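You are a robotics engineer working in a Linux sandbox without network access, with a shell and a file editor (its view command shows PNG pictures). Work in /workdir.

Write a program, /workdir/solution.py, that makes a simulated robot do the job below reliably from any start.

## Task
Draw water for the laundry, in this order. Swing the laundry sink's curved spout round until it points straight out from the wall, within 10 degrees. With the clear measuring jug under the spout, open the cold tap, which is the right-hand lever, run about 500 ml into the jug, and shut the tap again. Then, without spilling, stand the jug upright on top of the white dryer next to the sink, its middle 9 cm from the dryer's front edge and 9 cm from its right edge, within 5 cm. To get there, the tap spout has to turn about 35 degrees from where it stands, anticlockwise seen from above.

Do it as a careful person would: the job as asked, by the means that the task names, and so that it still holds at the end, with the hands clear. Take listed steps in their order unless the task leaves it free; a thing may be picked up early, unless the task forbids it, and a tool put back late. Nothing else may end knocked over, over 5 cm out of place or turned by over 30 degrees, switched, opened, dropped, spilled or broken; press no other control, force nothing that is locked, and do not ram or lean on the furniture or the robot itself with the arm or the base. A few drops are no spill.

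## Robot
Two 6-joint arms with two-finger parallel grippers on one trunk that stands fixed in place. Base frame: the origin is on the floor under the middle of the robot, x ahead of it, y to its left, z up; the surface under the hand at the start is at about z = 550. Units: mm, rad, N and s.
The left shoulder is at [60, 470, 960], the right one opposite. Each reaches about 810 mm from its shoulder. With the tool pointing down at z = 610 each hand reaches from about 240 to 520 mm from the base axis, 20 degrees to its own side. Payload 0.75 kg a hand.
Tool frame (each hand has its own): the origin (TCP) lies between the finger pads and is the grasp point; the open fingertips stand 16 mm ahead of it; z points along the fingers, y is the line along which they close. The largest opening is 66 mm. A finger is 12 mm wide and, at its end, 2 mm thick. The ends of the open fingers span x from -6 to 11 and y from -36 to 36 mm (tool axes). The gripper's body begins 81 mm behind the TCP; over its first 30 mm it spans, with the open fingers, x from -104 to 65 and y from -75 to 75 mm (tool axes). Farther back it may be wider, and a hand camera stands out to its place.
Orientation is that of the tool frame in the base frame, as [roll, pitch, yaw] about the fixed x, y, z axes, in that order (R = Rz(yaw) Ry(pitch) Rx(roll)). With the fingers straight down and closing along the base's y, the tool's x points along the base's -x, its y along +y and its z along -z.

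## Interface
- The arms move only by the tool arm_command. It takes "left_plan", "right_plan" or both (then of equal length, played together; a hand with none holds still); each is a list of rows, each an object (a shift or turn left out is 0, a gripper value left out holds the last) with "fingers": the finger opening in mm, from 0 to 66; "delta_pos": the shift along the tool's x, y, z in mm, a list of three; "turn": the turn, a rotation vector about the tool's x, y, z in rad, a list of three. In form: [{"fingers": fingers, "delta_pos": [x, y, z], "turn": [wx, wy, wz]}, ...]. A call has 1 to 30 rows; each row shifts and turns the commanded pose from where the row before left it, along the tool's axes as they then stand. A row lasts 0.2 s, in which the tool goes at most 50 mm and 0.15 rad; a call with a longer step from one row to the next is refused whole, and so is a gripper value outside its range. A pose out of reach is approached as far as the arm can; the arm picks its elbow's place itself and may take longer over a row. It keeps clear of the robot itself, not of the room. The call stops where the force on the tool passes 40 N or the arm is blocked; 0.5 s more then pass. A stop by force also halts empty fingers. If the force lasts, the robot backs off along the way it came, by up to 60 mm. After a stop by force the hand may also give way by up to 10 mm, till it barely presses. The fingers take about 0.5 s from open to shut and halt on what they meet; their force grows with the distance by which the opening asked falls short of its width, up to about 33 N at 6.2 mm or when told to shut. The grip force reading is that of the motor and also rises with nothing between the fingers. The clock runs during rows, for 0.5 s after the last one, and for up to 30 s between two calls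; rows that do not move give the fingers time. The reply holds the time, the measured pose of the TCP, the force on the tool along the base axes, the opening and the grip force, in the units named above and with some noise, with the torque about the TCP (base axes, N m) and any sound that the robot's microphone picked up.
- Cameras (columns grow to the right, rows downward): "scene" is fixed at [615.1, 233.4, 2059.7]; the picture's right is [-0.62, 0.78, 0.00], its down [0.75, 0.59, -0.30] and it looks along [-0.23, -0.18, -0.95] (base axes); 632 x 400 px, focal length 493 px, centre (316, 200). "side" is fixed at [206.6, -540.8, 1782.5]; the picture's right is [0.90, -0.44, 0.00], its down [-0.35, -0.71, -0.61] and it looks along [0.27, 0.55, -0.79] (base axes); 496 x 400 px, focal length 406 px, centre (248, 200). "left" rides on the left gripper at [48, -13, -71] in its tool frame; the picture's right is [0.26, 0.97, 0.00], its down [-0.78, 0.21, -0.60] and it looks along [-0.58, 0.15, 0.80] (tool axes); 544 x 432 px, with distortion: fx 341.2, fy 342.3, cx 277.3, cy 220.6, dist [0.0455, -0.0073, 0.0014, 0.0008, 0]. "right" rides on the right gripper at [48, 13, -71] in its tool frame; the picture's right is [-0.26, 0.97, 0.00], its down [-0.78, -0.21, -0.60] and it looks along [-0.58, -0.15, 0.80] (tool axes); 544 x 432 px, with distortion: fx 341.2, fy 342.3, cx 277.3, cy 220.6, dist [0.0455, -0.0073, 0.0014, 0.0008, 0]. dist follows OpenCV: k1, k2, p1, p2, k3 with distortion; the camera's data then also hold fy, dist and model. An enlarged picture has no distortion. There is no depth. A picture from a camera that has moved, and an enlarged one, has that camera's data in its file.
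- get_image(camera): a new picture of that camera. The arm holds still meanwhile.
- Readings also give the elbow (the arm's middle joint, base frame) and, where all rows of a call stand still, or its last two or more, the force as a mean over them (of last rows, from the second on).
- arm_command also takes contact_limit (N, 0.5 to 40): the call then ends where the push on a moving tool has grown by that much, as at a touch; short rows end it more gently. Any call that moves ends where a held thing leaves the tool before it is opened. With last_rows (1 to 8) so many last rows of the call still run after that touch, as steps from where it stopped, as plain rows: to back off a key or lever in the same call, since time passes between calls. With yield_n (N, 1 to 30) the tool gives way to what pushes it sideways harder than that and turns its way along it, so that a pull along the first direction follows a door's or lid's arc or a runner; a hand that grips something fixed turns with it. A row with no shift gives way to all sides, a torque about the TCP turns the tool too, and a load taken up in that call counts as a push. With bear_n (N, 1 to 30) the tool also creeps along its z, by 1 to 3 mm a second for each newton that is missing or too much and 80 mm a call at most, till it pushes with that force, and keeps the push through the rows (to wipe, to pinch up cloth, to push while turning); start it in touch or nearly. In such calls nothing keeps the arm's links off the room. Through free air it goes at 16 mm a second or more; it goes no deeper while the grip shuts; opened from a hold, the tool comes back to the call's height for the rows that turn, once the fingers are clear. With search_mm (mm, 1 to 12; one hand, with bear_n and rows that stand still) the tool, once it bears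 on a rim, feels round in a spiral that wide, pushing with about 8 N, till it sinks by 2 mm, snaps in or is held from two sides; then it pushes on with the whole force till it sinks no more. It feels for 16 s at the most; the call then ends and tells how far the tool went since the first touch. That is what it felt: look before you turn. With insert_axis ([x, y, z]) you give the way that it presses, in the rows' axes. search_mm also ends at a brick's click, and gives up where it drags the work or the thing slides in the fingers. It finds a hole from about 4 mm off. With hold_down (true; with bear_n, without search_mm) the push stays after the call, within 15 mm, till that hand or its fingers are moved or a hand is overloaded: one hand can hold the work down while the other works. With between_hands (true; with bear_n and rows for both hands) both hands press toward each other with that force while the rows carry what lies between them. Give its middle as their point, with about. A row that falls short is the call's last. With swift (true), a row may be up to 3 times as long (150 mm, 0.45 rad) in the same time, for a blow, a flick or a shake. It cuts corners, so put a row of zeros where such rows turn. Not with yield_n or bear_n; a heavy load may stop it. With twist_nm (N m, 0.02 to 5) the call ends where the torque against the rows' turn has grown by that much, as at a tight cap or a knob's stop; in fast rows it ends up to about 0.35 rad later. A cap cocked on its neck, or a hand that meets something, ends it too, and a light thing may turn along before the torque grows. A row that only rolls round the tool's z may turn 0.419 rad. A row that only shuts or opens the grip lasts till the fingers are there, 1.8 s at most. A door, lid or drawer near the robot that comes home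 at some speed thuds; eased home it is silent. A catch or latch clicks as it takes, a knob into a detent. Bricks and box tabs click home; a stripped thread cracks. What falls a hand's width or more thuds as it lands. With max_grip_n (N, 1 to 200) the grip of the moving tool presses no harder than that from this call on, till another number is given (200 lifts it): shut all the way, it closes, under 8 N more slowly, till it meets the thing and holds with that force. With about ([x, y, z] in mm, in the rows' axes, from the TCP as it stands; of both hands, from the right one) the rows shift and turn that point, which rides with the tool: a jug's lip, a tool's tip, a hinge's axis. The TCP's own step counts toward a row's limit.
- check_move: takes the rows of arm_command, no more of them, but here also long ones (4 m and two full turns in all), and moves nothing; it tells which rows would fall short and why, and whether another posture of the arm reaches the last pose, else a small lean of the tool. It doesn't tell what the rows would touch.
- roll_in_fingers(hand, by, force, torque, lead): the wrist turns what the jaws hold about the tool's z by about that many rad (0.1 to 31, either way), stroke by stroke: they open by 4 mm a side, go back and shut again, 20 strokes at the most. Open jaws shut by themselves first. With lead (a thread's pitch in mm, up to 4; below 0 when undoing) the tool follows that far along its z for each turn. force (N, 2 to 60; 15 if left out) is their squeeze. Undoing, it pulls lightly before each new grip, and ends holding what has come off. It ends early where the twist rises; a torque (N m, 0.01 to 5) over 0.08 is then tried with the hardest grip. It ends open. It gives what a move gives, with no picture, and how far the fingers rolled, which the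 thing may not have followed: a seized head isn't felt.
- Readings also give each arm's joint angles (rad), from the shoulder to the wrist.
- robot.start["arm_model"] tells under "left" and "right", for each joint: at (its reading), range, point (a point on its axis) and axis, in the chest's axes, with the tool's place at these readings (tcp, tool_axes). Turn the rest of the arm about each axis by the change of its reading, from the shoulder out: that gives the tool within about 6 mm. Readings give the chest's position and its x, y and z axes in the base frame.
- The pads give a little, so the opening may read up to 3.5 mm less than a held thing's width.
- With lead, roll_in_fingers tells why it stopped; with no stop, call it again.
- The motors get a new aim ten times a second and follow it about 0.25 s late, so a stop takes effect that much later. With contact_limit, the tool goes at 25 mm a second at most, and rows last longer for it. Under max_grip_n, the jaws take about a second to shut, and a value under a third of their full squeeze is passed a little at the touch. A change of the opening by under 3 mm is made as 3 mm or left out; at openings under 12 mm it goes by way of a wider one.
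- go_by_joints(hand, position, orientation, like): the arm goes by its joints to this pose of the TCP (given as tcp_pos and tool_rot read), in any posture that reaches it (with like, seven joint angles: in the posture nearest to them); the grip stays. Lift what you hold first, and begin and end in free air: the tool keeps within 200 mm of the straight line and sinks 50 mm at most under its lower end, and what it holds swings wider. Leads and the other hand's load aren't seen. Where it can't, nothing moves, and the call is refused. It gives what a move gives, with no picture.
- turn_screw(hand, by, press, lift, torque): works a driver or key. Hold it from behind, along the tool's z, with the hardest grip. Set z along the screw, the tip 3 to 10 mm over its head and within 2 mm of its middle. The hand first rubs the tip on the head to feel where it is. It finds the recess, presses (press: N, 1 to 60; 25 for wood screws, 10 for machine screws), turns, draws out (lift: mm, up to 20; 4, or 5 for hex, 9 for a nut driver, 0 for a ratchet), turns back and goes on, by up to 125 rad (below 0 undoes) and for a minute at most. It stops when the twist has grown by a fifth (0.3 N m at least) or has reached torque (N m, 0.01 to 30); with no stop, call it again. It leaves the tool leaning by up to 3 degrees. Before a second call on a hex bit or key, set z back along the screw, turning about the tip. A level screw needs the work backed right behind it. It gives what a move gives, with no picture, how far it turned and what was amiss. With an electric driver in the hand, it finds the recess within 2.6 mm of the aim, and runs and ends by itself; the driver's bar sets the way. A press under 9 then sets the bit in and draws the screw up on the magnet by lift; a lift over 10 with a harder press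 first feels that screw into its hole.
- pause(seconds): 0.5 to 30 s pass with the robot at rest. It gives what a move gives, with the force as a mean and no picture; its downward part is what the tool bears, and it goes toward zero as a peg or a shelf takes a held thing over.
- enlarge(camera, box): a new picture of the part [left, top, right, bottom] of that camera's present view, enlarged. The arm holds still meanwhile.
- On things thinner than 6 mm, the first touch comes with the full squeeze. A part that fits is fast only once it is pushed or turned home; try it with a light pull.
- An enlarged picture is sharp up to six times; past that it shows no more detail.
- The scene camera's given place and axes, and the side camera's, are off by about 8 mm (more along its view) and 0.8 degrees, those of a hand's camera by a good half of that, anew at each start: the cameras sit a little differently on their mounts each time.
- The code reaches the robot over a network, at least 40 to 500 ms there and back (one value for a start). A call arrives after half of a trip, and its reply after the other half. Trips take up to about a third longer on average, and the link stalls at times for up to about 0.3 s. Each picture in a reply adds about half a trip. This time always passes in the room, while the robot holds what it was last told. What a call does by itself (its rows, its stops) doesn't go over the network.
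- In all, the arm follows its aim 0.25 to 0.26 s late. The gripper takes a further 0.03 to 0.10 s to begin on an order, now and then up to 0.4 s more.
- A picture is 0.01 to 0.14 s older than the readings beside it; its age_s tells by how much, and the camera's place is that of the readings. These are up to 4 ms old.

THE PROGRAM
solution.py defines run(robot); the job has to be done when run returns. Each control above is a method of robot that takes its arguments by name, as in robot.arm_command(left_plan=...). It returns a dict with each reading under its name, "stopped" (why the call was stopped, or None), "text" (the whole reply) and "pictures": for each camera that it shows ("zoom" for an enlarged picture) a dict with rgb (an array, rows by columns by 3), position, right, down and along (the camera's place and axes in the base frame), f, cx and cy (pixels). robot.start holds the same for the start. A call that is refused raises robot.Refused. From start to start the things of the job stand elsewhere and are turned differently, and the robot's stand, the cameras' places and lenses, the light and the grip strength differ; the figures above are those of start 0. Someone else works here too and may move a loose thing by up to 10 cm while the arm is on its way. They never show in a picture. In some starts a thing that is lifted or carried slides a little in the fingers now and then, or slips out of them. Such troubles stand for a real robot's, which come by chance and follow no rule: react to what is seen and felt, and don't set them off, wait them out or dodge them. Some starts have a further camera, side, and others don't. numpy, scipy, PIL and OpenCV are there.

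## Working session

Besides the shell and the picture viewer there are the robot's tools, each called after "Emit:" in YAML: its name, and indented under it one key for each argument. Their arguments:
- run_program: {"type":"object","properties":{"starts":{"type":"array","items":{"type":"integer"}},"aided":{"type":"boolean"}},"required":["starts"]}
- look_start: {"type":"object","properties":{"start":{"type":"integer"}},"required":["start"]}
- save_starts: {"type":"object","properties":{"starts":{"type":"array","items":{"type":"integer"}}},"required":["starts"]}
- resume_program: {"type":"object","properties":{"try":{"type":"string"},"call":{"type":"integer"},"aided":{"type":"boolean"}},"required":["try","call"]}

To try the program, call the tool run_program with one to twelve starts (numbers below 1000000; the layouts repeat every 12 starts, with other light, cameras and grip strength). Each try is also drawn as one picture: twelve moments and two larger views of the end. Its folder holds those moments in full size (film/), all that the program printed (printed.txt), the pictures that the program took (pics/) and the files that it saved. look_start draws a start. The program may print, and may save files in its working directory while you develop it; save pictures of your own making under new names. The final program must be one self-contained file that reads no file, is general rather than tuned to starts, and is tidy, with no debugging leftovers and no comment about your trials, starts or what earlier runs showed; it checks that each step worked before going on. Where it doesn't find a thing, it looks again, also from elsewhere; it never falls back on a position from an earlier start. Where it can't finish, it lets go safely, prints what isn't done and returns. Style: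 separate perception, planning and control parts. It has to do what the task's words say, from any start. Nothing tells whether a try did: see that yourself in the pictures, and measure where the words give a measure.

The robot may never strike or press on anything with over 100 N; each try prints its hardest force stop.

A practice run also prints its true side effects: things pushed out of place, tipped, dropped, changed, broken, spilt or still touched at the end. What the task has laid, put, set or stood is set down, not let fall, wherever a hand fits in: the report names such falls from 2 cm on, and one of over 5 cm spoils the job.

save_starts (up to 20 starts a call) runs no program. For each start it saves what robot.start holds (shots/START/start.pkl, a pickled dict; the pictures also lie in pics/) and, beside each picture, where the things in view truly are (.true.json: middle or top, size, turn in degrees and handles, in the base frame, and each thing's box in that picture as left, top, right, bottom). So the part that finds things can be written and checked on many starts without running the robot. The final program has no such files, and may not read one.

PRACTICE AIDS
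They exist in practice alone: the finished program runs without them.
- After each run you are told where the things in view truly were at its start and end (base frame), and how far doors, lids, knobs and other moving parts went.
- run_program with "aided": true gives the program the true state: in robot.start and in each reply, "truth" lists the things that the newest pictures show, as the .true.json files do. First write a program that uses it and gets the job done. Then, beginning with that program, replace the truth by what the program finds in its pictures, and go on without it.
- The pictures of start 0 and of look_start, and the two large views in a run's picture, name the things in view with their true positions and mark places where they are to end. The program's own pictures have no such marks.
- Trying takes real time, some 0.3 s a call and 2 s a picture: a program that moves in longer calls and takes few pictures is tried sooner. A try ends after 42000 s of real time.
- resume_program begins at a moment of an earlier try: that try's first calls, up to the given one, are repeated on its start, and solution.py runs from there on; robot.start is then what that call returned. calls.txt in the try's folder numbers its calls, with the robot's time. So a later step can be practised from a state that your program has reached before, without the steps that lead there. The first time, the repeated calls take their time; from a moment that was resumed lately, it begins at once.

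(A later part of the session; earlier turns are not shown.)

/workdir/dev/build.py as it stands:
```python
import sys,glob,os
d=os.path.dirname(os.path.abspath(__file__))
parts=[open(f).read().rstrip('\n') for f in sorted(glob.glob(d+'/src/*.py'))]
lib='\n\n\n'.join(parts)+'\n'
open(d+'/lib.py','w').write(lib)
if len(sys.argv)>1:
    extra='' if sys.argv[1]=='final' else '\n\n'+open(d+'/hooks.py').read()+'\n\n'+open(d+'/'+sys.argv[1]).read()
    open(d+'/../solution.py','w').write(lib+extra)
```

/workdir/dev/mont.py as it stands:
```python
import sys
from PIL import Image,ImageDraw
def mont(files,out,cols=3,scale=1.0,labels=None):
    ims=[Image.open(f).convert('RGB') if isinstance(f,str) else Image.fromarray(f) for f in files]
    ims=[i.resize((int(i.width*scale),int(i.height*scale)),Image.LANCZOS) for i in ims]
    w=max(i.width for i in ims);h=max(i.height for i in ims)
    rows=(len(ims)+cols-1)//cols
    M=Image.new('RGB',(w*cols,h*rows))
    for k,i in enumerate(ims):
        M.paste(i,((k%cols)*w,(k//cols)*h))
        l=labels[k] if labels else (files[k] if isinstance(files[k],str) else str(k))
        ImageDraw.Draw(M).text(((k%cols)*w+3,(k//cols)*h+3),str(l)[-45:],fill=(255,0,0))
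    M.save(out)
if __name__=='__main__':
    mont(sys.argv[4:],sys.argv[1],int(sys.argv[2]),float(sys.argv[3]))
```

```bash
cd /workdir; cat dev/src/60_job.py dev/hooks.py dev/x_full.py dev/data.py
```

```text
# --------------------------------------------------------------------------------------
# The job
# --------------------------------------------------------------------------------------

class Job:
    LEVER_OPEN = radians(33)
    JUG_WEIGHT = 1.3
    JUG_SEEN = 0.27

    def __init__(self, robot):
        self.robot = robot
        self.arm, self.left = Arm(robot, "right"), Arm(robot, "left")
        self.eye, self.left_eye = Eye(robot, self.arm), Eye(robot, self.left)
        self.homes = {arm: arm.pose() for arm in (self.arm, self.left)}
        self.sink = self.dryer = self.spot = self.jug = self.stream = None
        self.volume = 0.0

    def note(self, *what):
        pass

    # Poses that several steps share

    def over_sink(self):
        return radial_pose(self.arm.shoulder, self.sink.to_base(Sink.DRAIN), 330, 1130, radians(-5))

    def in_sink(self):
        return radial_pose(self.arm.shoulder, self.sink.to_base(Sink.DRAIN), 385, 860, 0.0)

    def over_dryer(self):
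        beside = self.sink.to_base([Sink.FRONT + 60, Sink.SIDE + 130, 0])
        return radial_pose(self.arm.shoulder, beside, 440, 1150, radians(-3))

    # Finding the sink and the dryer

    def survey(self):
        pictures = self.robot.start["pictures"]
        self.eye.find_fingers(pictures["right"])
        self.left_eye.find_fingers(pictures["left"])
        for name in ("scene", "side", "right"):
            if name in pictures:
                sink, match = find_sink(pictures[name])
                if match > 0.25 and self.eye.take(pictures["right"], sink.landmarks).match:
                    self.sink = sink
                    break
        else:
            raise Failure("the sink was not found")
        self.arm.go(self.over_dryer())
        view = self.eye.look(self.sink.landmarks)
        self.dryer, match = find_dryer([view], self.sink)
        self.spot = choose_spot(view, self.dryer)
        self.note("dryer", self.sink.to_local(self.dryer.origin), match, self.dryer.to_local(self.spot))
        self.arm.go(self.over_sink())
        self.eye.look(self.sink.landmarks)

    # The spout

    def look_at_spout(self, expected):
        self.arm.go(backed_off(spout_pose(self.sink, expected), 200))
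        angle, score = find_angle(self.eye.look(), self.sink.spout_outline, span(radians(70), radians(0.5)), 1.5)
        self.note("spout", np.degrees(angle), score)
        return angle

    def lead_round(self, pose_at, angle_at, aim, target, step, tolerance, tries=4):
        """Lead a gripped part round its pivot until the readings show it at the target."""
        for _ in range(tries):
            error = target - angle_at(self.arm.pose()[0])
            self.note("lead", np.degrees([aim, error]))
            if abs(error) < tolerance:
                return True
            count = int(abs(error) / step) + 1
            moved = self.arm.through([pose_at(aim + error * (i + 1) / count) for i in range(count)])
            aim = aim + error if moved else angle_at(self.arm.pose()[0])
        return False

    def swing_spout(self):
        arm, sink = self.arm, self.sink
        angle = self.look_at_spout(radians(-35))
        for _ in range(3):
            if abs(angle) < radians(4):
                break
            arm.line(backed_off(spout_pose(sink, angle), 70), 35)
            arm.line(backed_off(spout_pose(sink, angle), -4), 18)
            if arm.grip(0, force=15) > 10:
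                self.lead_round(lambda a: backed_off(spout_pose(sink, a), -4), sink.spout_angle_at,
                                angle, 0.0, radians(3.5), radians(1.5))
            arm.grip(66)
            arm.line(backed_off(arm.pose(), 100), 30)
            angle = self.look_at_spout(0.0)
        if abs(angle) > radians(7):
            raise Failure("the spout does not point straight out")
        self.stream = sink.spout_point(angle, Sink.FLOOR)
        arm.go(self.over_sink())

    # The empty jug

    def post_left_camera(self):
        self.left_eye.errors[:3] = self.left.shift = self.arm.shift
        for height, reach, tilt in ((1300, 560, 15), (1120, 570, 28)):
            self.left.go(watch_pose(self.left.shoulder, self.stream, height, reach, radians(tilt)))
            self.note("left", self.left_eye.look(self.sink.landmarks).match)

    def look_for_jug(self, middle, half, eyes):
        views = []
        for eye in eyes:
            eye.look(self.sink.landmarks)
            views.append(eye.zoom(middle + 70 * UP, half + 100).hide(self.sink.drain_disc()))
        jug, score = find_jug(views, middle, half)
        self.note("jug", jug, score)
        return jug if score > self.JUG_SEEN else None

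    def locate_jug(self):
        eyes = (self.eye, self.left_eye)
        rough = self.look_for_jug(self.stream, 170, eyes)
        jug = rough and self.look_for_jug(rough.origin, 30, eyes)
        if jug is None:
            raise Failure("the jug was not found")
        return jug

    def still_there(self, jug):
        now = self.look_for_jug(jug.origin, 20, [self.left_eye])
        return (now is not None and np.linalg.norm(now.origin - jug.origin) < 10
                and abs(wrap(now.yaw - jug.yaw)) < radians(15))

    def shift_jug(self, jug, target):
        arm = self.arm
        hold, way = plan_shift(arm, self.sink, jug, target)
        self.note("pinch", hold[0], hold[1][:, 2], len(way))
        arm.go(raised(held(jug, hold), 60))
        if self.still_there(jug) and arm.line(held(jug, hold), 12):
            arm.settle(3.0, 1)
            arm.grip(0)
            arm.weight = self.JUG_WEIGHT
            arm.through([raised(held(jug, hold), 8)] + [raised(held(place, hold), 16) for place in way])
            self.note("shifted")
            arm.weight = 0.0
            arm.line(raised(held(way[-1], hold), -3), 6)
            self.note("down")
            arm.grip(66)
        arm.line(raised(arm.pose(), 65), 20)
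        arm.go(self.in_sink())

    def set_jug_under_spout(self):
        self.post_left_camera()
        target = Jug(*self.stream[:2], bearing(self.arm.shoulder - self.stream), Sink.FLOOR)
        jug = self.locate_jug()
        self.arm.go(self.in_sink())
        for _ in range(6):
            if (np.linalg.norm(jug.origin - target.origin) < 20
                    and abs(wrap(jug.yaw - target.yaw)) < radians(14)):
                self.jug = jug
                return
            self.shift_jug(jug, target)
            jug = self.locate_jug()
        raise Failure("the jug could not be set under the spout")

    # The water

    def lever_seen_at(self):
        view = self.left_eye.zoom(self.sink.lever_point(radians(15), 45), 75)
        angle, score = find_angle(view, self.sink.lever_outline, radians(np.arange(-8, 85, 0.25)), 1.5)
        self.note("lever", np.degrees(angle), score)
        return angle

    def gauge(self):
        volume = water_in(self.left_eye.zoom(self.jug.origin + 70 * UP, 115), self.jug)
        self.note("water", volume)
        return volume

    def lever_pose(self, angle):
        return lever_pose(self.arm.shoulder, self.sink, angle)

    def fill_jug(self):
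        arm, sink = self.arm, self.sink
        arm.go(radial_pose(arm.shoulder, sink.lever_point(0, 74), 400, 1000, radians(20)))
        arm.go(backed_off(self.lever_pose(0), 150))
        self.jug = self.look_for_jug(self.jug.origin, 20, [self.left_eye])
        shut = self.lever_seen_at()
        arm.line(backed_off(self.lever_pose(0), 45), 25, fingers=50)
        arm.line(self.lever_pose(0), 12)
        arm.settle()
        arm.grip(0)
        self.note("gripped")
        self.lead_round(self.lever_pose, sink.lever_angle_at, 0.0, self.LEVER_OPEN, radians(7), radians(3))
        readings = []
        while True:
            volume = self.gauge()
            arm.wait()
            readings.append((arm.clock, volume))
            if len(readings) >= 3:
                times, volumes = np.transpose(readings[-6:])
                rate = np.polyfit(times, volumes, 1)[0]
                if volume + rate * 2.0 > VOLUME or len(readings) > 60:
                    break
        aim = sink.lever_angle_at(arm.pose(arm.goal + arm.offset)[0])
        self.lead_round(self.lever_pose, sink.lever_angle_at, aim, radians(-2), radians(7), radians(1), 3)
        self.note("closed")
        arm.grip(50)
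        arm.line(backed_off(self.lever_pose(0), 150), 25)
        self.lever_seen_at()
        self.volume = self.gauge()
        arm.go(radial_pose(arm.shoulder, sink.lever_point(0, 74), 400, 1000, radians(20)))
        arm.grip(66)

    # The full jug

    def take_jug(self):
        arm, hold = self.arm, handle_hold()
        arm.go(self.in_sink())
        jug = self.locate_jug()
        arm.go(backed_off(held(jug, hold), 75))
        jug = self.look_for_jug(jug.origin, 20, [self.eye, self.left_eye])
        self.left.go(watch_pose(self.left.shoulder, self.stream, 1300, 560, radians(15)))
        self.left.go(self.homes[self.left])
        arm.line(backed_off(held(jug, hold), 12), 15)
        arm.settle()
        arm.line(held(jug, hold), 6)
        self.note("before grip")
        self.eye.look()
        arm.grip(0)
        self.note("handle")
        self.eye.look()
        self.jug = jug

    def carry_jug(self):
        arm, jug = self.arm, self.jug
        arm.weight = self.JUG_WEIGHT + self.volume * 0.00981
        arm.weight_at = (np.array([0, 0, 45]) - handle_hold()[0]) @ handle_hold()[1]
        arm.through([raised(held(jug, handle_hold()), 3 * i) for i in range(1, 9)])
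        self.note("lifted")
        self.eye.look()
        low = jug.origin + 35 * UP
        arm.line(carry_poses(arm.shoulder, [low, low + UP], 10)[0], 8)
        inner = radial_pose(arm.shoulder, jug.origin, 445, 0, 0)[0]
        high = Sink.RIM + 60
        for waypoints in ([low, inner + 720 * UP, inner + high * UP],
                          [inner + high * UP, np.r_[self.spot[:2], high]]):
            arm.through(carry_poses(arm.shoulder, waypoints, 12))
            self.note("carried")
            arm.settle(6, 1)
            self.note("settled")
            self.eye.look()

    def stand_jug(self):
        arm = self.arm
        pose = carry_poses(arm.shoulder, [self.spot + UP, self.spot], 10)[-1]
        for height in range(30, -61, -15):
            arm.line(raised(pose, height), 5)
            self.note("lower", height, arm.pose()[0] - pose[0])
            if arm.pose()[0][2] - pose[0][2] - height > 15:
                break
        arm.weight, arm.trim[:] = 0.0, 0
        rest = raised(pose, arm.pose()[0][2] - pose[0][2] - 4)
        arm.through([rest] * 7)
        self.note("rest", arm.pose()[0] - pose[0])
        self.eye.look()
        arm.grip(66)
        self.note("released", arm.pose()[0] - pose[0])
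        arm.line(backed_off(arm.pose(), 90), 15)
        arm.go(self.over_dryer())
        self.eye.look(self.sink.landmarks)
        jug, score = find_jug([self.eye.zoom(self.spot + 70 * UP, 170)], self.spot, 60)
        self.note("jug", jug, score)
        arm.go(self.over_sink())

    def do(self):
        for step in (self.survey, self.swing_spout, self.set_jug_under_spout, self.fill_jug,
                     self.take_jug, self.carry_jug, self.stand_jug):
            self.note(step.__name__)
            step()
import pickle as _pickle, json as _json
np.set_printoptions(precision=1, suppress=True, linewidth=200)
class Tap:
    "logs every call (without pixels) and keeps the newest truth"
    def __init__(s, robot):
        s._r=robot; s.start=robot.start; s.Refused=robot.Refused; s.truth={}; s.n=0; s.tag=''
        if 'arm_model' not in s.start:
            s.start=dict(s.start); s.start['arm_model']=_pickle.load(open('/workdir/shots/8/start.pkl','rb'))['arm_model']
        s._log('start',{},s.start)
    def _log(s,name,k,r):
        for t in r.get('truth',[]): s.truth[t['name']]=t
        q={a:b for a,b in r.items() if a!='pictures'}; q['pictures']={c:{a:b for a,b in p.items() if a!='rgb'} for c,p in r.get('pictures',{}).items()}
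        with open('log.pkl','ab') as f: _pickle.dump((s.n,s.tag,name,k,q),f)
        s.n+=1
    def __getattr__(s,name):
        f=getattr(s._r,name)
        def g(**k):
            r=f(**k); s._log(name,k,r)
            if r.get('stopped'): print('STOP',s.n-1,s.tag,r['stopped'])
            return r
        return g
def show(A,name):
    p,R=A.pose(); g=A.chain.pose(A.goal+A.offset)[0]
    print(f'{name}: t={A.clock} p={p} e={p-g} dq={np.degrees(A.read-A.goal).round(2).tolist()} F={A.force} w={A.width} q={np.degrees(A.read).round(0)}')
def true_jug(r):
    t=r.truth['measuring jug']; y=radians(t['yaw']); return Frame(t['centre'][0]-13.5*np.cos(y),t['centre'][1]-13.5*np.sin(y),y)
def run(robot):
    r=Tap(robot); J=Job(r); out=open('notes.txt','w')
    def note(*w):
        A=J.arm; r.tag=w[0]; w=list(w); extra=''
        if w[0]=='jug' and J.sink is not None:
            j=w[1]; w[1]=f'{J.sink.to_local(j.origin)[:2]} yaw {np.degrees(j.yaw-J.sink.yaw):.0f}'
            if 'measuring jug' in r.truth and 'tap spout' in r.truth:
                t=true_jug(r); extra=f" true {t.origin[:2]-r.truth['tap spout']['pivot'][:2]} yaw {np.degrees(t.yaw):.0f} tilt {r.truth['measuring jug']['tilt']}"
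        elif w[0] in('lifted','carried','settled','rest','handle') and 'measuring jug' in r.truth: extra=f" jug {r.truth['measuring jug']['centre']} tilt {r.truth['measuring jug']['tilt']}"
        if w[0]=='lever' or w[0]=='water': extra=f" true {r.truth.get('cold tap',{}).get('now')}"
        s=' '.join(f'{x:.2f}' if isinstance(x,float) else str(x) for x in w)+extra
        if w[0] not in('jug','water','lever','left','dryer','spout','pinch'):
            p=A.pose()[0]; s+=f' | e={p-A.pose(A.goal+A.offset)[0]} F={A.force.round(0)} w={A.width} q={np.degrees(A.read).round(0).astype(int).tolist()}'
        print(f'{A.clock:5.1f} #{r.n-1}',s,file=out,flush=True)
    J.note=note
    try: J.do()
    except Failure as e: print('FAILED',e)
import sys,pickle,glob,json,os
sys.path.insert(0,'/workdir/dev')
from lib import *
from PIL import Image
from mont import mont
np.set_printoptions(precision=1,suppress=True,linewidth=200)
def load(path):
    p=json.load(open(path.replace('.png','.json')));p['rgb']=np.array(Image.open(path).convert('RGB'));return p
def readlog(run):
    out=[]
    with open(run+'/log.pkl','rb') as f:
        while True:
            try: out.append(pickle.load(f))
            except EOFError: return out
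def shots(run):
    "(tag, camera, picture, last readings, truth) for each picture of a run"
    log=readlog(run);files=sorted(f for f in glob.glob(run+'/pics/*.png') if not os.path.basename(f).startswith('000'));last=log[0][4];T={};i=0;out=[]
    for n,tag,name,k,r in log:
        for t in r.get('truth',[]): T[t['name']]=t
        if 'clock' in r and 'right_joint angles' in r: last=r
        if name in('get_image','enlarge'):
            out.append(dict(tag=tag,cam=k['camera'],zoom=name=='enlarge',file=files[i],read=last,truth=dict(T),n=n));i+=1
    return log[0][4],out
def draw(v,outlines,scale=1,im=None,col=(255,0,0)):
    if im is None: im=cv2.resize(v.rgb,None,fx=scale,fy=scale,interpolation=cv2.INTER_CUBIC)
    for o in outlines:
        P=o.points if hasattr(o,'points') else np.array(o,float)
        if not len(P): continue
        for u in (v.project(P)+.5)*scale-.5:
            if np.abs(u).max()<5000: cv2.circle(im,tuple((u*16).astype(int).tolist()),int(14*max(1,scale*.7)),col,-1,cv2.LINE_AA,4)
    return im
def tjug(T):
    t=T['measuring jug']; y=radians(t['yaw']); return Frame(t['centre'][0]-13.5*np.cos(y),t['centre'][1]-13.5*np.sin(y),y)
def tsink(T): return Frame(797,T['tap spout']['pivot'][1])
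class Dummy:
    def __init__(s,st): s.start=st
def replay(run,true_sink=False,verbose=False):
    "calibrated views of a logged run"
    st,S=shots(run);r=Dummy(st);A={h:Arm(r,h) for h in('left','right')};E={h:Eye(r,A[h]) for h in A};T=tsink(S[-1]['truth'])
    sink=Sink(*T.vector()) if true_sink else find_sink(load(run+'/pics/000_scene.png'))[0]
    for h in A: E[h].find_fingers(load(run+f'/pics/000_{h}.png'))
    for s in S:
        h=s['cam']
        if h not in A: continue
        A[h]._note(s['read']);p=load(s['file'])
        if s['zoom']: s['view']=E[h].take_zoom(p)
        else:
            before=A[h].pose()[0];s['view']=E[h].take(p,sink.landmarks);s['jump']=A[h].pose()[0]-before
            if verbose: print(s['tag'],'match %.2f'%s['view'].match,'jump',s['jump'],'res',E[h].residue[:3],np.degrees(E[h].residue[3:]))
        s['pose']=A[h].pose()
    return sink,S,E
```

```bash
cd /workdir; python3 dev/build.py x_full.py; python3 -c "import solution"
```

```text
(no output)
```

Emit:
run_program:
  starts: [8]
  aided: true

```text
start 8: the program ran to its end; ended at 161 s after 152 calls; force stops 2, the hardest at 40 N; side effects: spilled 14 ml, which were soaked up; picture: runs/013_start8/film.png
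truly, at the start (base frame, mm): tap spout middle [733.0, -225.0, 1130.0], turned to -35.0 degrees (shut 0.0, open 60.0); measuring jug middle [615.0, -270.0, 622.0], turned 180.0 degrees; tumble dryer top top [535.0, 410.0, 850.0], turned -90.0 degrees; hand towel middle [552.0, 548.0, 861.0], its own corners [[401.0, 650.0, 853.0], [399.0, 643.0, 859.0], [397.0, 635.0, 864.0], [415.0, 649.0, 870.0]], 26% lying open; tumble dryer program dial middle [236.0, 415.0, 776.0], turned to 0.0 degrees (shut 0.0, open 315.0); tumble dryer water tank middle [318.0, 598.0, 768.0], slid to 0.0 (shut 0.0, open 200.0)
truly, at the end (base frame, mm): tap spout middle [719.0, -273.0, 1130.0], turned to 1.9 degrees (shut 0.0, open 60.0); measuring jug middle [295.0, 128.0, 922.0], turned -122.0 degrees; tumble dryer top top [535.0, 410.0, 850.0], turned -90.0 degrees; hand towel middle [552.0, 548.0, 861.0], its own corners [[401.0, 650.0, 853.0], [399.0, 643.0, 859.0], [397.0, 635.0, 864.0], [415.0, 649.0, 870.0]], 26% lying open; tumble dryer program dial middle [236.0, 415.0, 776.0], turned to 0.0 degrees (shut 0.0, open 315.0); tumble dryer water tank middle [318.0, 598.0, 768.0], slid to 0.0 (shut 0.0, open 200.0)
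truly, parts that move: tap spout turns from 0 (shut) to 60 (open) degrees: -35 at the start, -35.7 to 3.4 on the way, 1.9 at the end; tumble dryer program dial turns from 0 (shut) to 315 (open) degrees: 0 at the start, 0 to 0 on the way, 0 at the end; tumble dryer water tank slides from 0 (shut) to 200 (open) mm: 0 at the start, 0 to 0 on the way, 0 at the end; tumble dryer start button slides from 0 (shut) to 2 (open) mm: -0 at the start, -0 to -0 on the way, -0 at the end; hot tap turns from 0 (shut) to 85 (open) degrees: 0 at the start, 0 to 0 on the way, 0 at the end; cold tap turns from 0 (shut) to 85 (open) degrees: 0 at the start, 0 to 37.9 on the way, 4.9 at the end
STOP 73 lead stopped in row 6 (right hand): the force on the tool passed its limit at 40 N (the readings are from after the stop); the commanded pose is now the measured one
STOP 75 lead stopped in row 1 (right hand): the force on the tool passed its limit at 40 N (the readings are from after the stop); the commanded pose is now the measured one
```

```bash
cd /workdir; cat runs/013_start8/notes.txt; ls runs/013_start8 runs/013_start8/pics | head -100
```

```text
  0.0 #0 survey | e=[0. 0. 0.] F=[ 0. -1.  0.] w=65.9 q=[37, -5, 67, 0, 118, 37]
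  2.9 #2 dryer [-552.3  379.6  850. ] 0.62 [90. 90.  0.]
  6.2 #4 swing_spout | e=[ 1.3  2.1 -4.7] F=[14.  7. 10.] w=65.9 q=[23, 0, 78, -1, 108, 2]
  8.4 #6 spout -37.50 0.70
 14.7 #9 lead [-37.5  39. ] | e=[  2.6   0.9 -10.7] F=[-5. -3.  1.] w=19.1 q=[36, 31, 62, -48, 35, 56]
 18.2 #10 lead [ 1.5 -1.7] | e=[  3.3  -0.9 -11.7] F=[26. 11. -2.] w=19.9 q=[25, 12, 92, -50, 20, 56]
 19.3 #11 lead [-0.2 -1.5] | e=[  3.6  -6.  -12.4] F=[ -6. -10.   0.] w=19.9 q=[25, 12, 92, -51, 21, 58]
 20.1 #12 lead [-1.7 -0.2] | e=[  3.   -6.9 -12.1] F=[-10. -11.  -0.] w=19.9 q=[26, 12, 91, -52, 22, 59]
 25.0 #16 spout 1.50 0.65
 27.4 #17 set_jug_under_spout | e=[ 1.3  0.5 -3.7] F=[-14.  -5. -12.] w=65.5 q=[23, 0, 78, -1, 108, 2]
 27.4 #19 left 0.71
 27.4 #21 left 0.59
 27.4 #25 jug [-164.9    0.5] yaw -180 0.42 true [-168.5    0. ] yaw -180 tilt 0
 27.4 #29 jug [-164.7    0.5] yaw -180 0.53 true [-168.5    0. ] yaw -180 tilt 0
 37.1 #30 pinch [ 44.1  37.  132.5] [-0.1 -0.  -1. ] 4
 38.8 #33 jug [-144.9   13.9] yaw 162 0.10 true [-163.5   66.3] yaw 177 tilt 0
 42.5 #39 jug [-160.5   67.7] yaw 177 0.43 true [-163.5   66.3] yaw 177 tilt 0
 42.5 #43 jug [-160.3   67.4] yaw 177 0.52 true [-163.5   66.3] yaw 177 tilt 0
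 42.5 #43 pinch [  5.   57.4 132.5] [-0.3 -0.  -0.9] 7
 47.9 #46 jug [-160.8   67.3] yaw 177 0.54 true [-163.5   66.3] yaw 177 tilt 0
 55.0 #50 shifted | e=[-5.3 -0.3 -9.3] F=[ 20.   5. -16.] w=3.1 q=[13, 56, 75, 8, 30, -7]
 56.4 #51 down | e=[-1.5 -0.6 -1.5] F=[-17.  -3.   8.] w=3.1 q=[13, 58, 74, 8, 28, -7]
 61.5 #58 jug [-190.7  -11. ] yaw -156 0.47 true [-194.6  -12.7] yaw -157 tilt 0
 61.5 #62 jug [-191.   -11.1] yaw -156 0.52 true [-194.6  -12.7] yaw -157 tilt 0
 61.5 #62 fill_jug | e=[-1.7 -1.1 -7.1] F=[13.  5. -6.] w=65.9 q=[24, 17, 109, -1, 55, 3]
 69.0 #66 jug [-191.2  -10.8] yaw -157 0.58 true [-194.6  -12.7] yaw -157 tilt 0
 69.0 #67 lever -1.75 0.91 true 0.0
 76.2 #72 gripped | e=[-0.5  3.6 -2.9] F=[ 1. -0. -1.] w=10.9 q=[6, 52, 54, -76, -19, 74]
 76.2 #72 lead [ 0.  36.3] | e=[-0.5  3.6 -2.9] F=[ 1. -0. -1.] w=10.9 q=[6, 52, 54, -76, -19, 74]
 78.1 #73 lead [29.  4.] | e=[0. 0. 0.] F=[-24.  -4.   0.] w=10.9 q=[6, 44, 70, -55, -22, 46]
 78.9 #74 lead [33.   3.8] | e=[1.5 4.5 0.1] F=[26.  8. -1.] w=11.3 q=[6, 44, 71, -53, -23, 47]
 80.0 #75 lead [31.  2.] | e=[0. 0. 0.] F=[-2.  1.  0.] w=11.7 q=[6, 44, 72, -50, -24, 43]
 80.0 #76 water 88.24 true 37.9
 81.0 #78 water 121.32 true 37.9
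 82.0 #80 water 153.04 true 37.9
 83.0 #82 water 165.06 true 37.9
 84.0 #84 water 217.15 true 37.9
 85.0 #86 water 245.19 true 37.9
 86.0 #88 water 265.22 true 37.9
 87.0 #90 water 301.28 true 37.9
 88.0 #92 water 333.33 true 37.8
 89.1 #94 water 345.35 true 37.8
 90.1 #96 water 377.55 true 37.8
 91.1 #98 water 403.06 true 37.8
 92.1 #100 water 475.34 true 37.8
 93.1 #101 lead [ 31.  -32.8] | e=[ 0.6 -0.2 -0.5] F=[-1.  0. -0.] w=11.3 q=[6, 44, 72, -50, -24, 43]
 94.7 #102 lead [-1.8  1.9] | e=[-1.7  5.8  2.3] F=[-30.  -4.   7.] w=9.4 q=[6, 52, 53, -78, -19, 78]
 95.5 #103 lead [0.1 1.5] | e=[0.3 5.7 3.3] F=[26.  6. -7.] w=9.0 q=[6, 52, 53, -76, -19, 76]
 96.4 #104 closed | e=[0.3 5.5 2.2] F=[26.  8. -7.] w=9.0 q=[6, 52, 54, -74, -19, 73]
 99.9 #107 lever 3.00 0.93 true 4.9
 99.9 #108 water 505.32 true 4.9
104.5 #110 take_jug | e=[-1.5  0.2 -6.6] F=[-4. -1. -2.] w=65.9 q=[10, -3, 108, -1, 56, 3]
105.7 #115 jug [-190.7  -11.1] yaw -156 0.42 true [-194.6  -12.7] yaw -157 tilt 0
105.7 #119 jug [-191.1  -11.3] yaw -156 0.48 true [-194.6  -12.7] yaw -157 tilt 0
111.9 #124 jug [-191.4  -10.2] yaw -157 0.39 true [-194.6  -12.7] yaw -157 tilt 0
121.4 #130 before grip | e=[0.9 2.3 3.2] F=[-10.  -3.   9.] w=65.9 q=[18, 57, 106, -10, -28, 6]
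123.2 #132 handle jug [593.0, -286.0, 622.0] tilt 0 | e=[0.6 2.  1.4] F=[-8. -4.  9.] w=14.0 q=[18, 57, 106, -10, -28, 6]
123.2 #133 carry_jug | e=[0.6 2.  1.4] F=[-8. -4.  9.] w=14.0 q=[18, 57, 106, -10, -28, 6]
125.6 #134 lifted jug [594.0, -284.0, 646.0] tilt 0 | e=[1.1 3.8 1.5] F=[ 11.   2. -26.] w=14.0 q=[18, 53, 109, -10, -28, 6]
135.1 #138 carried jug [469.0, -329.0, 987.0] tilt 9 | e=[ 2.6  0.9 11.1] F=[  4.   3. -19.] w=14.4 q=[20, -20, 130, -1, 23, 2]
135.9 #139 settled jug [464.0, -330.0, 977.0] tilt 11 | e=[-0.9  0.5  1.5] F=[-1.  0.  0.] w=14.4 q=[20, -19, 130, -2, 24, 4]
146.9 #142 carried jug [320.0, 163.0, 948.0] tilt 35 | e=[0.4 0.2 4.1] F=[ -9. -27. -12.] w=14.8 q=[68, 34, 60, -2, 41, 3]
146.9 #142 settled jug [320.0, 163.0, 948.0] tilt 35 | e=[0.4 0.2 4.1] F=[ -9. -27. -12.] w=14.8 q=[68, 34, 60, -2, 41, 3]
146.9 #143 stand_jug | e=[0.4 0.2 4.1] F=[ -9. -27. -12.] w=14.8 q=[68, 34, 60, -2, 41, 3]
149.6 #144 lower 30 [ 0.3  5.3 66.7] | e=[ 0.2  5.3 36.7] F=[ 4. 10. 18.] w=14.8 q=[68, 34, 64, -2, 34, 3]
151.8 #145 rest [-2.8 -0.3 70.8] jug [316.0, 163.0, 945.0] tilt 35 | e=[-2.9 -0.2  8.1] F=[ -8. -22.  -6.] w=14.8 q=[68, 34, 60, -1, 41, 3]
153.8 #147 released [-2.6  0.2 71.1] | e=[-2.7  0.3  8.4] F=[4. 8. 3.] w=65.9 q=[68, 34, 60, -1, 41, 3]
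158.2 #151 jug [-491.3  414. ] yaw -136 0.41 true [-494.8  409.4] yaw -122 tilt 0
runs/013_start8:
calls.txt
film
film.png
log.pkl
notes.txt
pics
printed.txt
solution.py

runs/013_start8/pics:
000_left.json
000_left.png
000_right.json
000_right.png
000_scene.json
000_scene.png
000_side.json
000_side.png
002_right.json
002_right.png
005_right.json
005_right.png
007_right.json
007_right.png
020_right.json
020_right.png
024_left.json
024_left.png
026_left.json
026_left.png
027_right.json
027_right.png
028_zoom.json
028_zoom.png
029_left.json
029_left.png
030_zoom.json
030_zoom.png
031_right.json
031_right.png
032_zoom.json
032_zoom.png
033_left.json
033_left.png
034_zoom.json
034_zoom.png
038_left.json
038_left.png
039_zoom.json
039_zoom.png
043_right.json
043_right.png
044_zoom.json
044_zoom.png
045_left.json
045_left.png
046_zoom.json
046_zoom.png
047_right.json
047_right.png
048_zoom.json
048_zoom.png
049_left.json
049_left.png
050_zoom.json
050_zoom.png
053_left.json
053_left.png
054_zoom.json
054_zoom.png
065_right.json
065_right.png
066_zoom.json
066_zoom.png
067_left.json
067_left.png
068_zoom.json
068_zoom.png
069_right.json
069_right.png
070_zoom.json
070_zoom.png
071_left.json
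071_left.png
072_zoom.json
072_zoom.png
076_left.json
076_left.png
077_zoom.json
077_zoom.png
078_zoom.json
078_zoom.png
089_zoom.json
089_zoom.png
091_zoom.json
091_zoom.png
093_zoom.json
093_zoom.png
095_zoom.json
```

View /workdir/runs/013_start8/film.png

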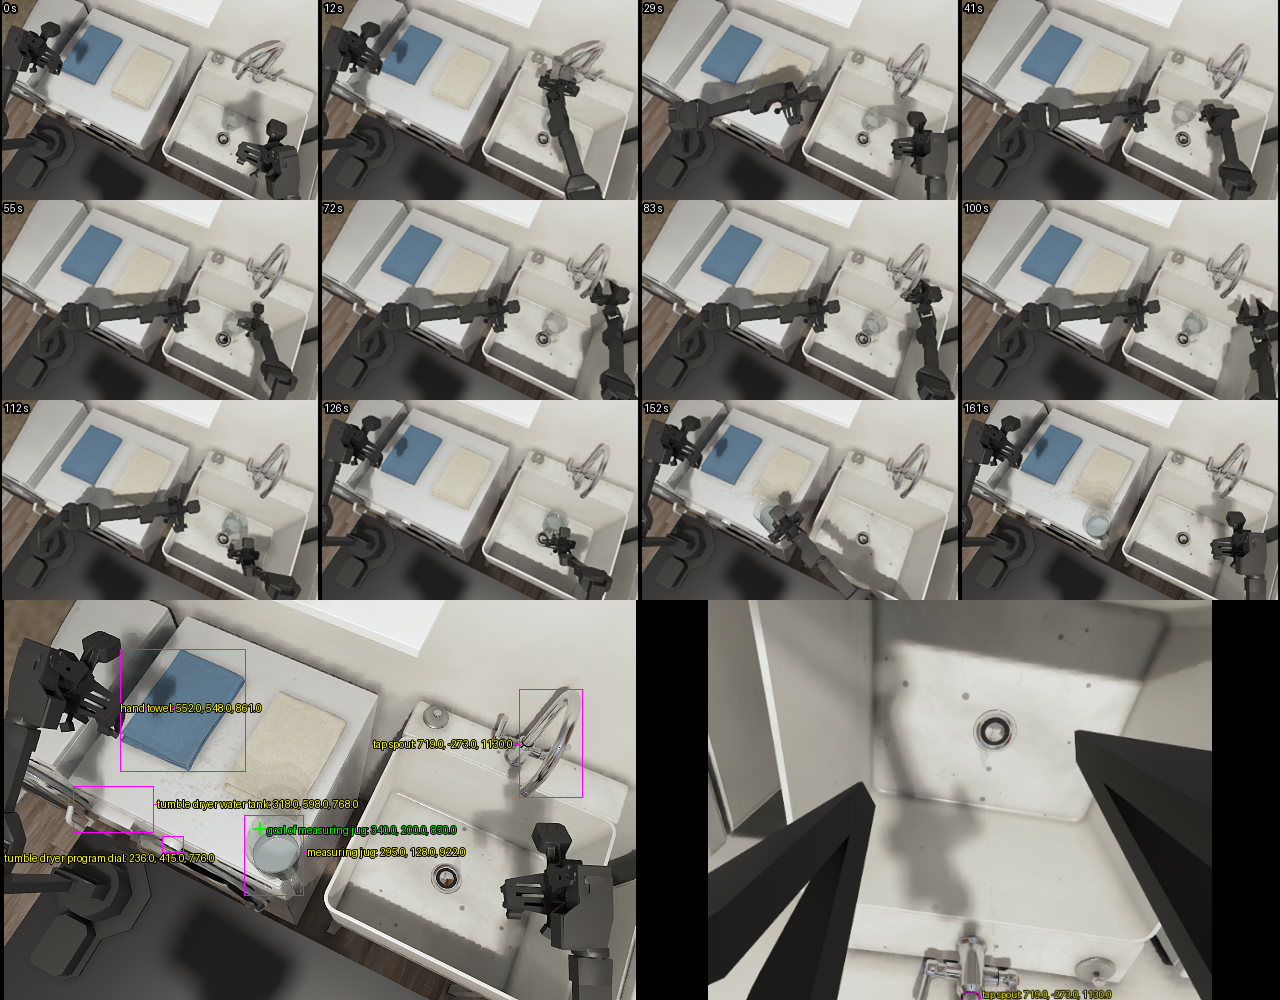

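```bash
cd /workdir; ls runs/013_start8/pics/*.png | tail -16; cat dev/mont.py; tail -32 runs/013_start8/calls.txt | cut -c1-260
```

```text
runs/013_start8/pics/134_right.png
runs/013_start8/pics/135_zoom.png
runs/013_start8/pics/136_left.png
runs/013_start8/pics/137_zoom.png
runs/013_start8/pics/140_right.png
runs/013_start8/pics/141_zoom.png
runs/013_start8/pics/142_left.png
runs/013_start8/pics/143_zoom.png
runs/013_start8/pics/151_right.png
runs/013_start8/pics/153_right.png
runs/013_start8/pics/156_right.png
runs/013_start8/pics/162_right.png
runs/013_start8/pics/166_right.png
runs/013_start8/pics/170_right.png
runs/013_start8/pics/174_right.png
runs/013_start8/pics/175_zoom.png
import sys
from PIL import Image,ImageDraw
def mont(files,out,cols=3,scale=1.0,labels=None):
    ims=[Image.open(f).convert('RGB') if isinstance(f,str) else Image.fromarray(f) for f in files]
    ims=[i.resize((int(i.width*scale),int(i.height*scale)),Image.LANCZOS) for i in ims]
    w=max(i.width for i in ims);h=max(i.height for i in ims)
    rows=(len(ims)+cols-1)//cols
    M=Image.new('RGB',(w*cols,h*rows))
    for k,i in enumerate(ims):
        M.paste(i,((k%cols)*w,(k//cols)*h))
        l=labels[k] if labels else (files[k] if isinstance(files[k],str) else str(k))
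        ImageDraw.Draw(M).text(((k%cols)*w+3,(k//cols)*h+3),str(l)[-45:],fill=(255,0,0))
    M.save(out)
if __name__=='__main__':
    mont(sys.argv[4:],sys.argv[1],int(sys.argv[2]),float(sys.argv[3]))
121 112.0 s get_image
122 112.2 s enlarge
123 112.3 s get_image
124 112.6 s enlarge
125 115.0 s go_by_joints
126 117.0 s go_by_joints
127 118.6 s arm_command
128 119.4 s arm_command
129 120.2 s arm_command
130 121.4 s arm_command
131 121.5 s get_image
132 123.2 s arm_command
133 123.3 s get_image
134 125.6 s arm_command
135 125.7 s get_image
136 126.8 s arm_command
137 133.5 s arm_command
138 135.1 s arm_command
139 135.9 s arm_command
140 136.0 s get_image
141 142.7 s arm_command
142 146.9 s arm_command
143 147.1 s get_image
144 149.6 s arm_command
145 151.8 s arm_command
146 151.9 s get_image
147 153.8 s arm_command
148 155.8 s arm_command
149 158.2 s go_by_joints
150 158.3 s get_image
151 158.5 s enlarge
152 160.7 s go_by_joints
```

```bash
cd /workdir/runs/013_start8/pics; python3 /workdir/dev/mont.py /workdir/dev/m.png 3 0.9 151_right.png 153_right.png 156_right.png 162_right.png 166_right.png 170_right.png
```

```text
(no output)
```

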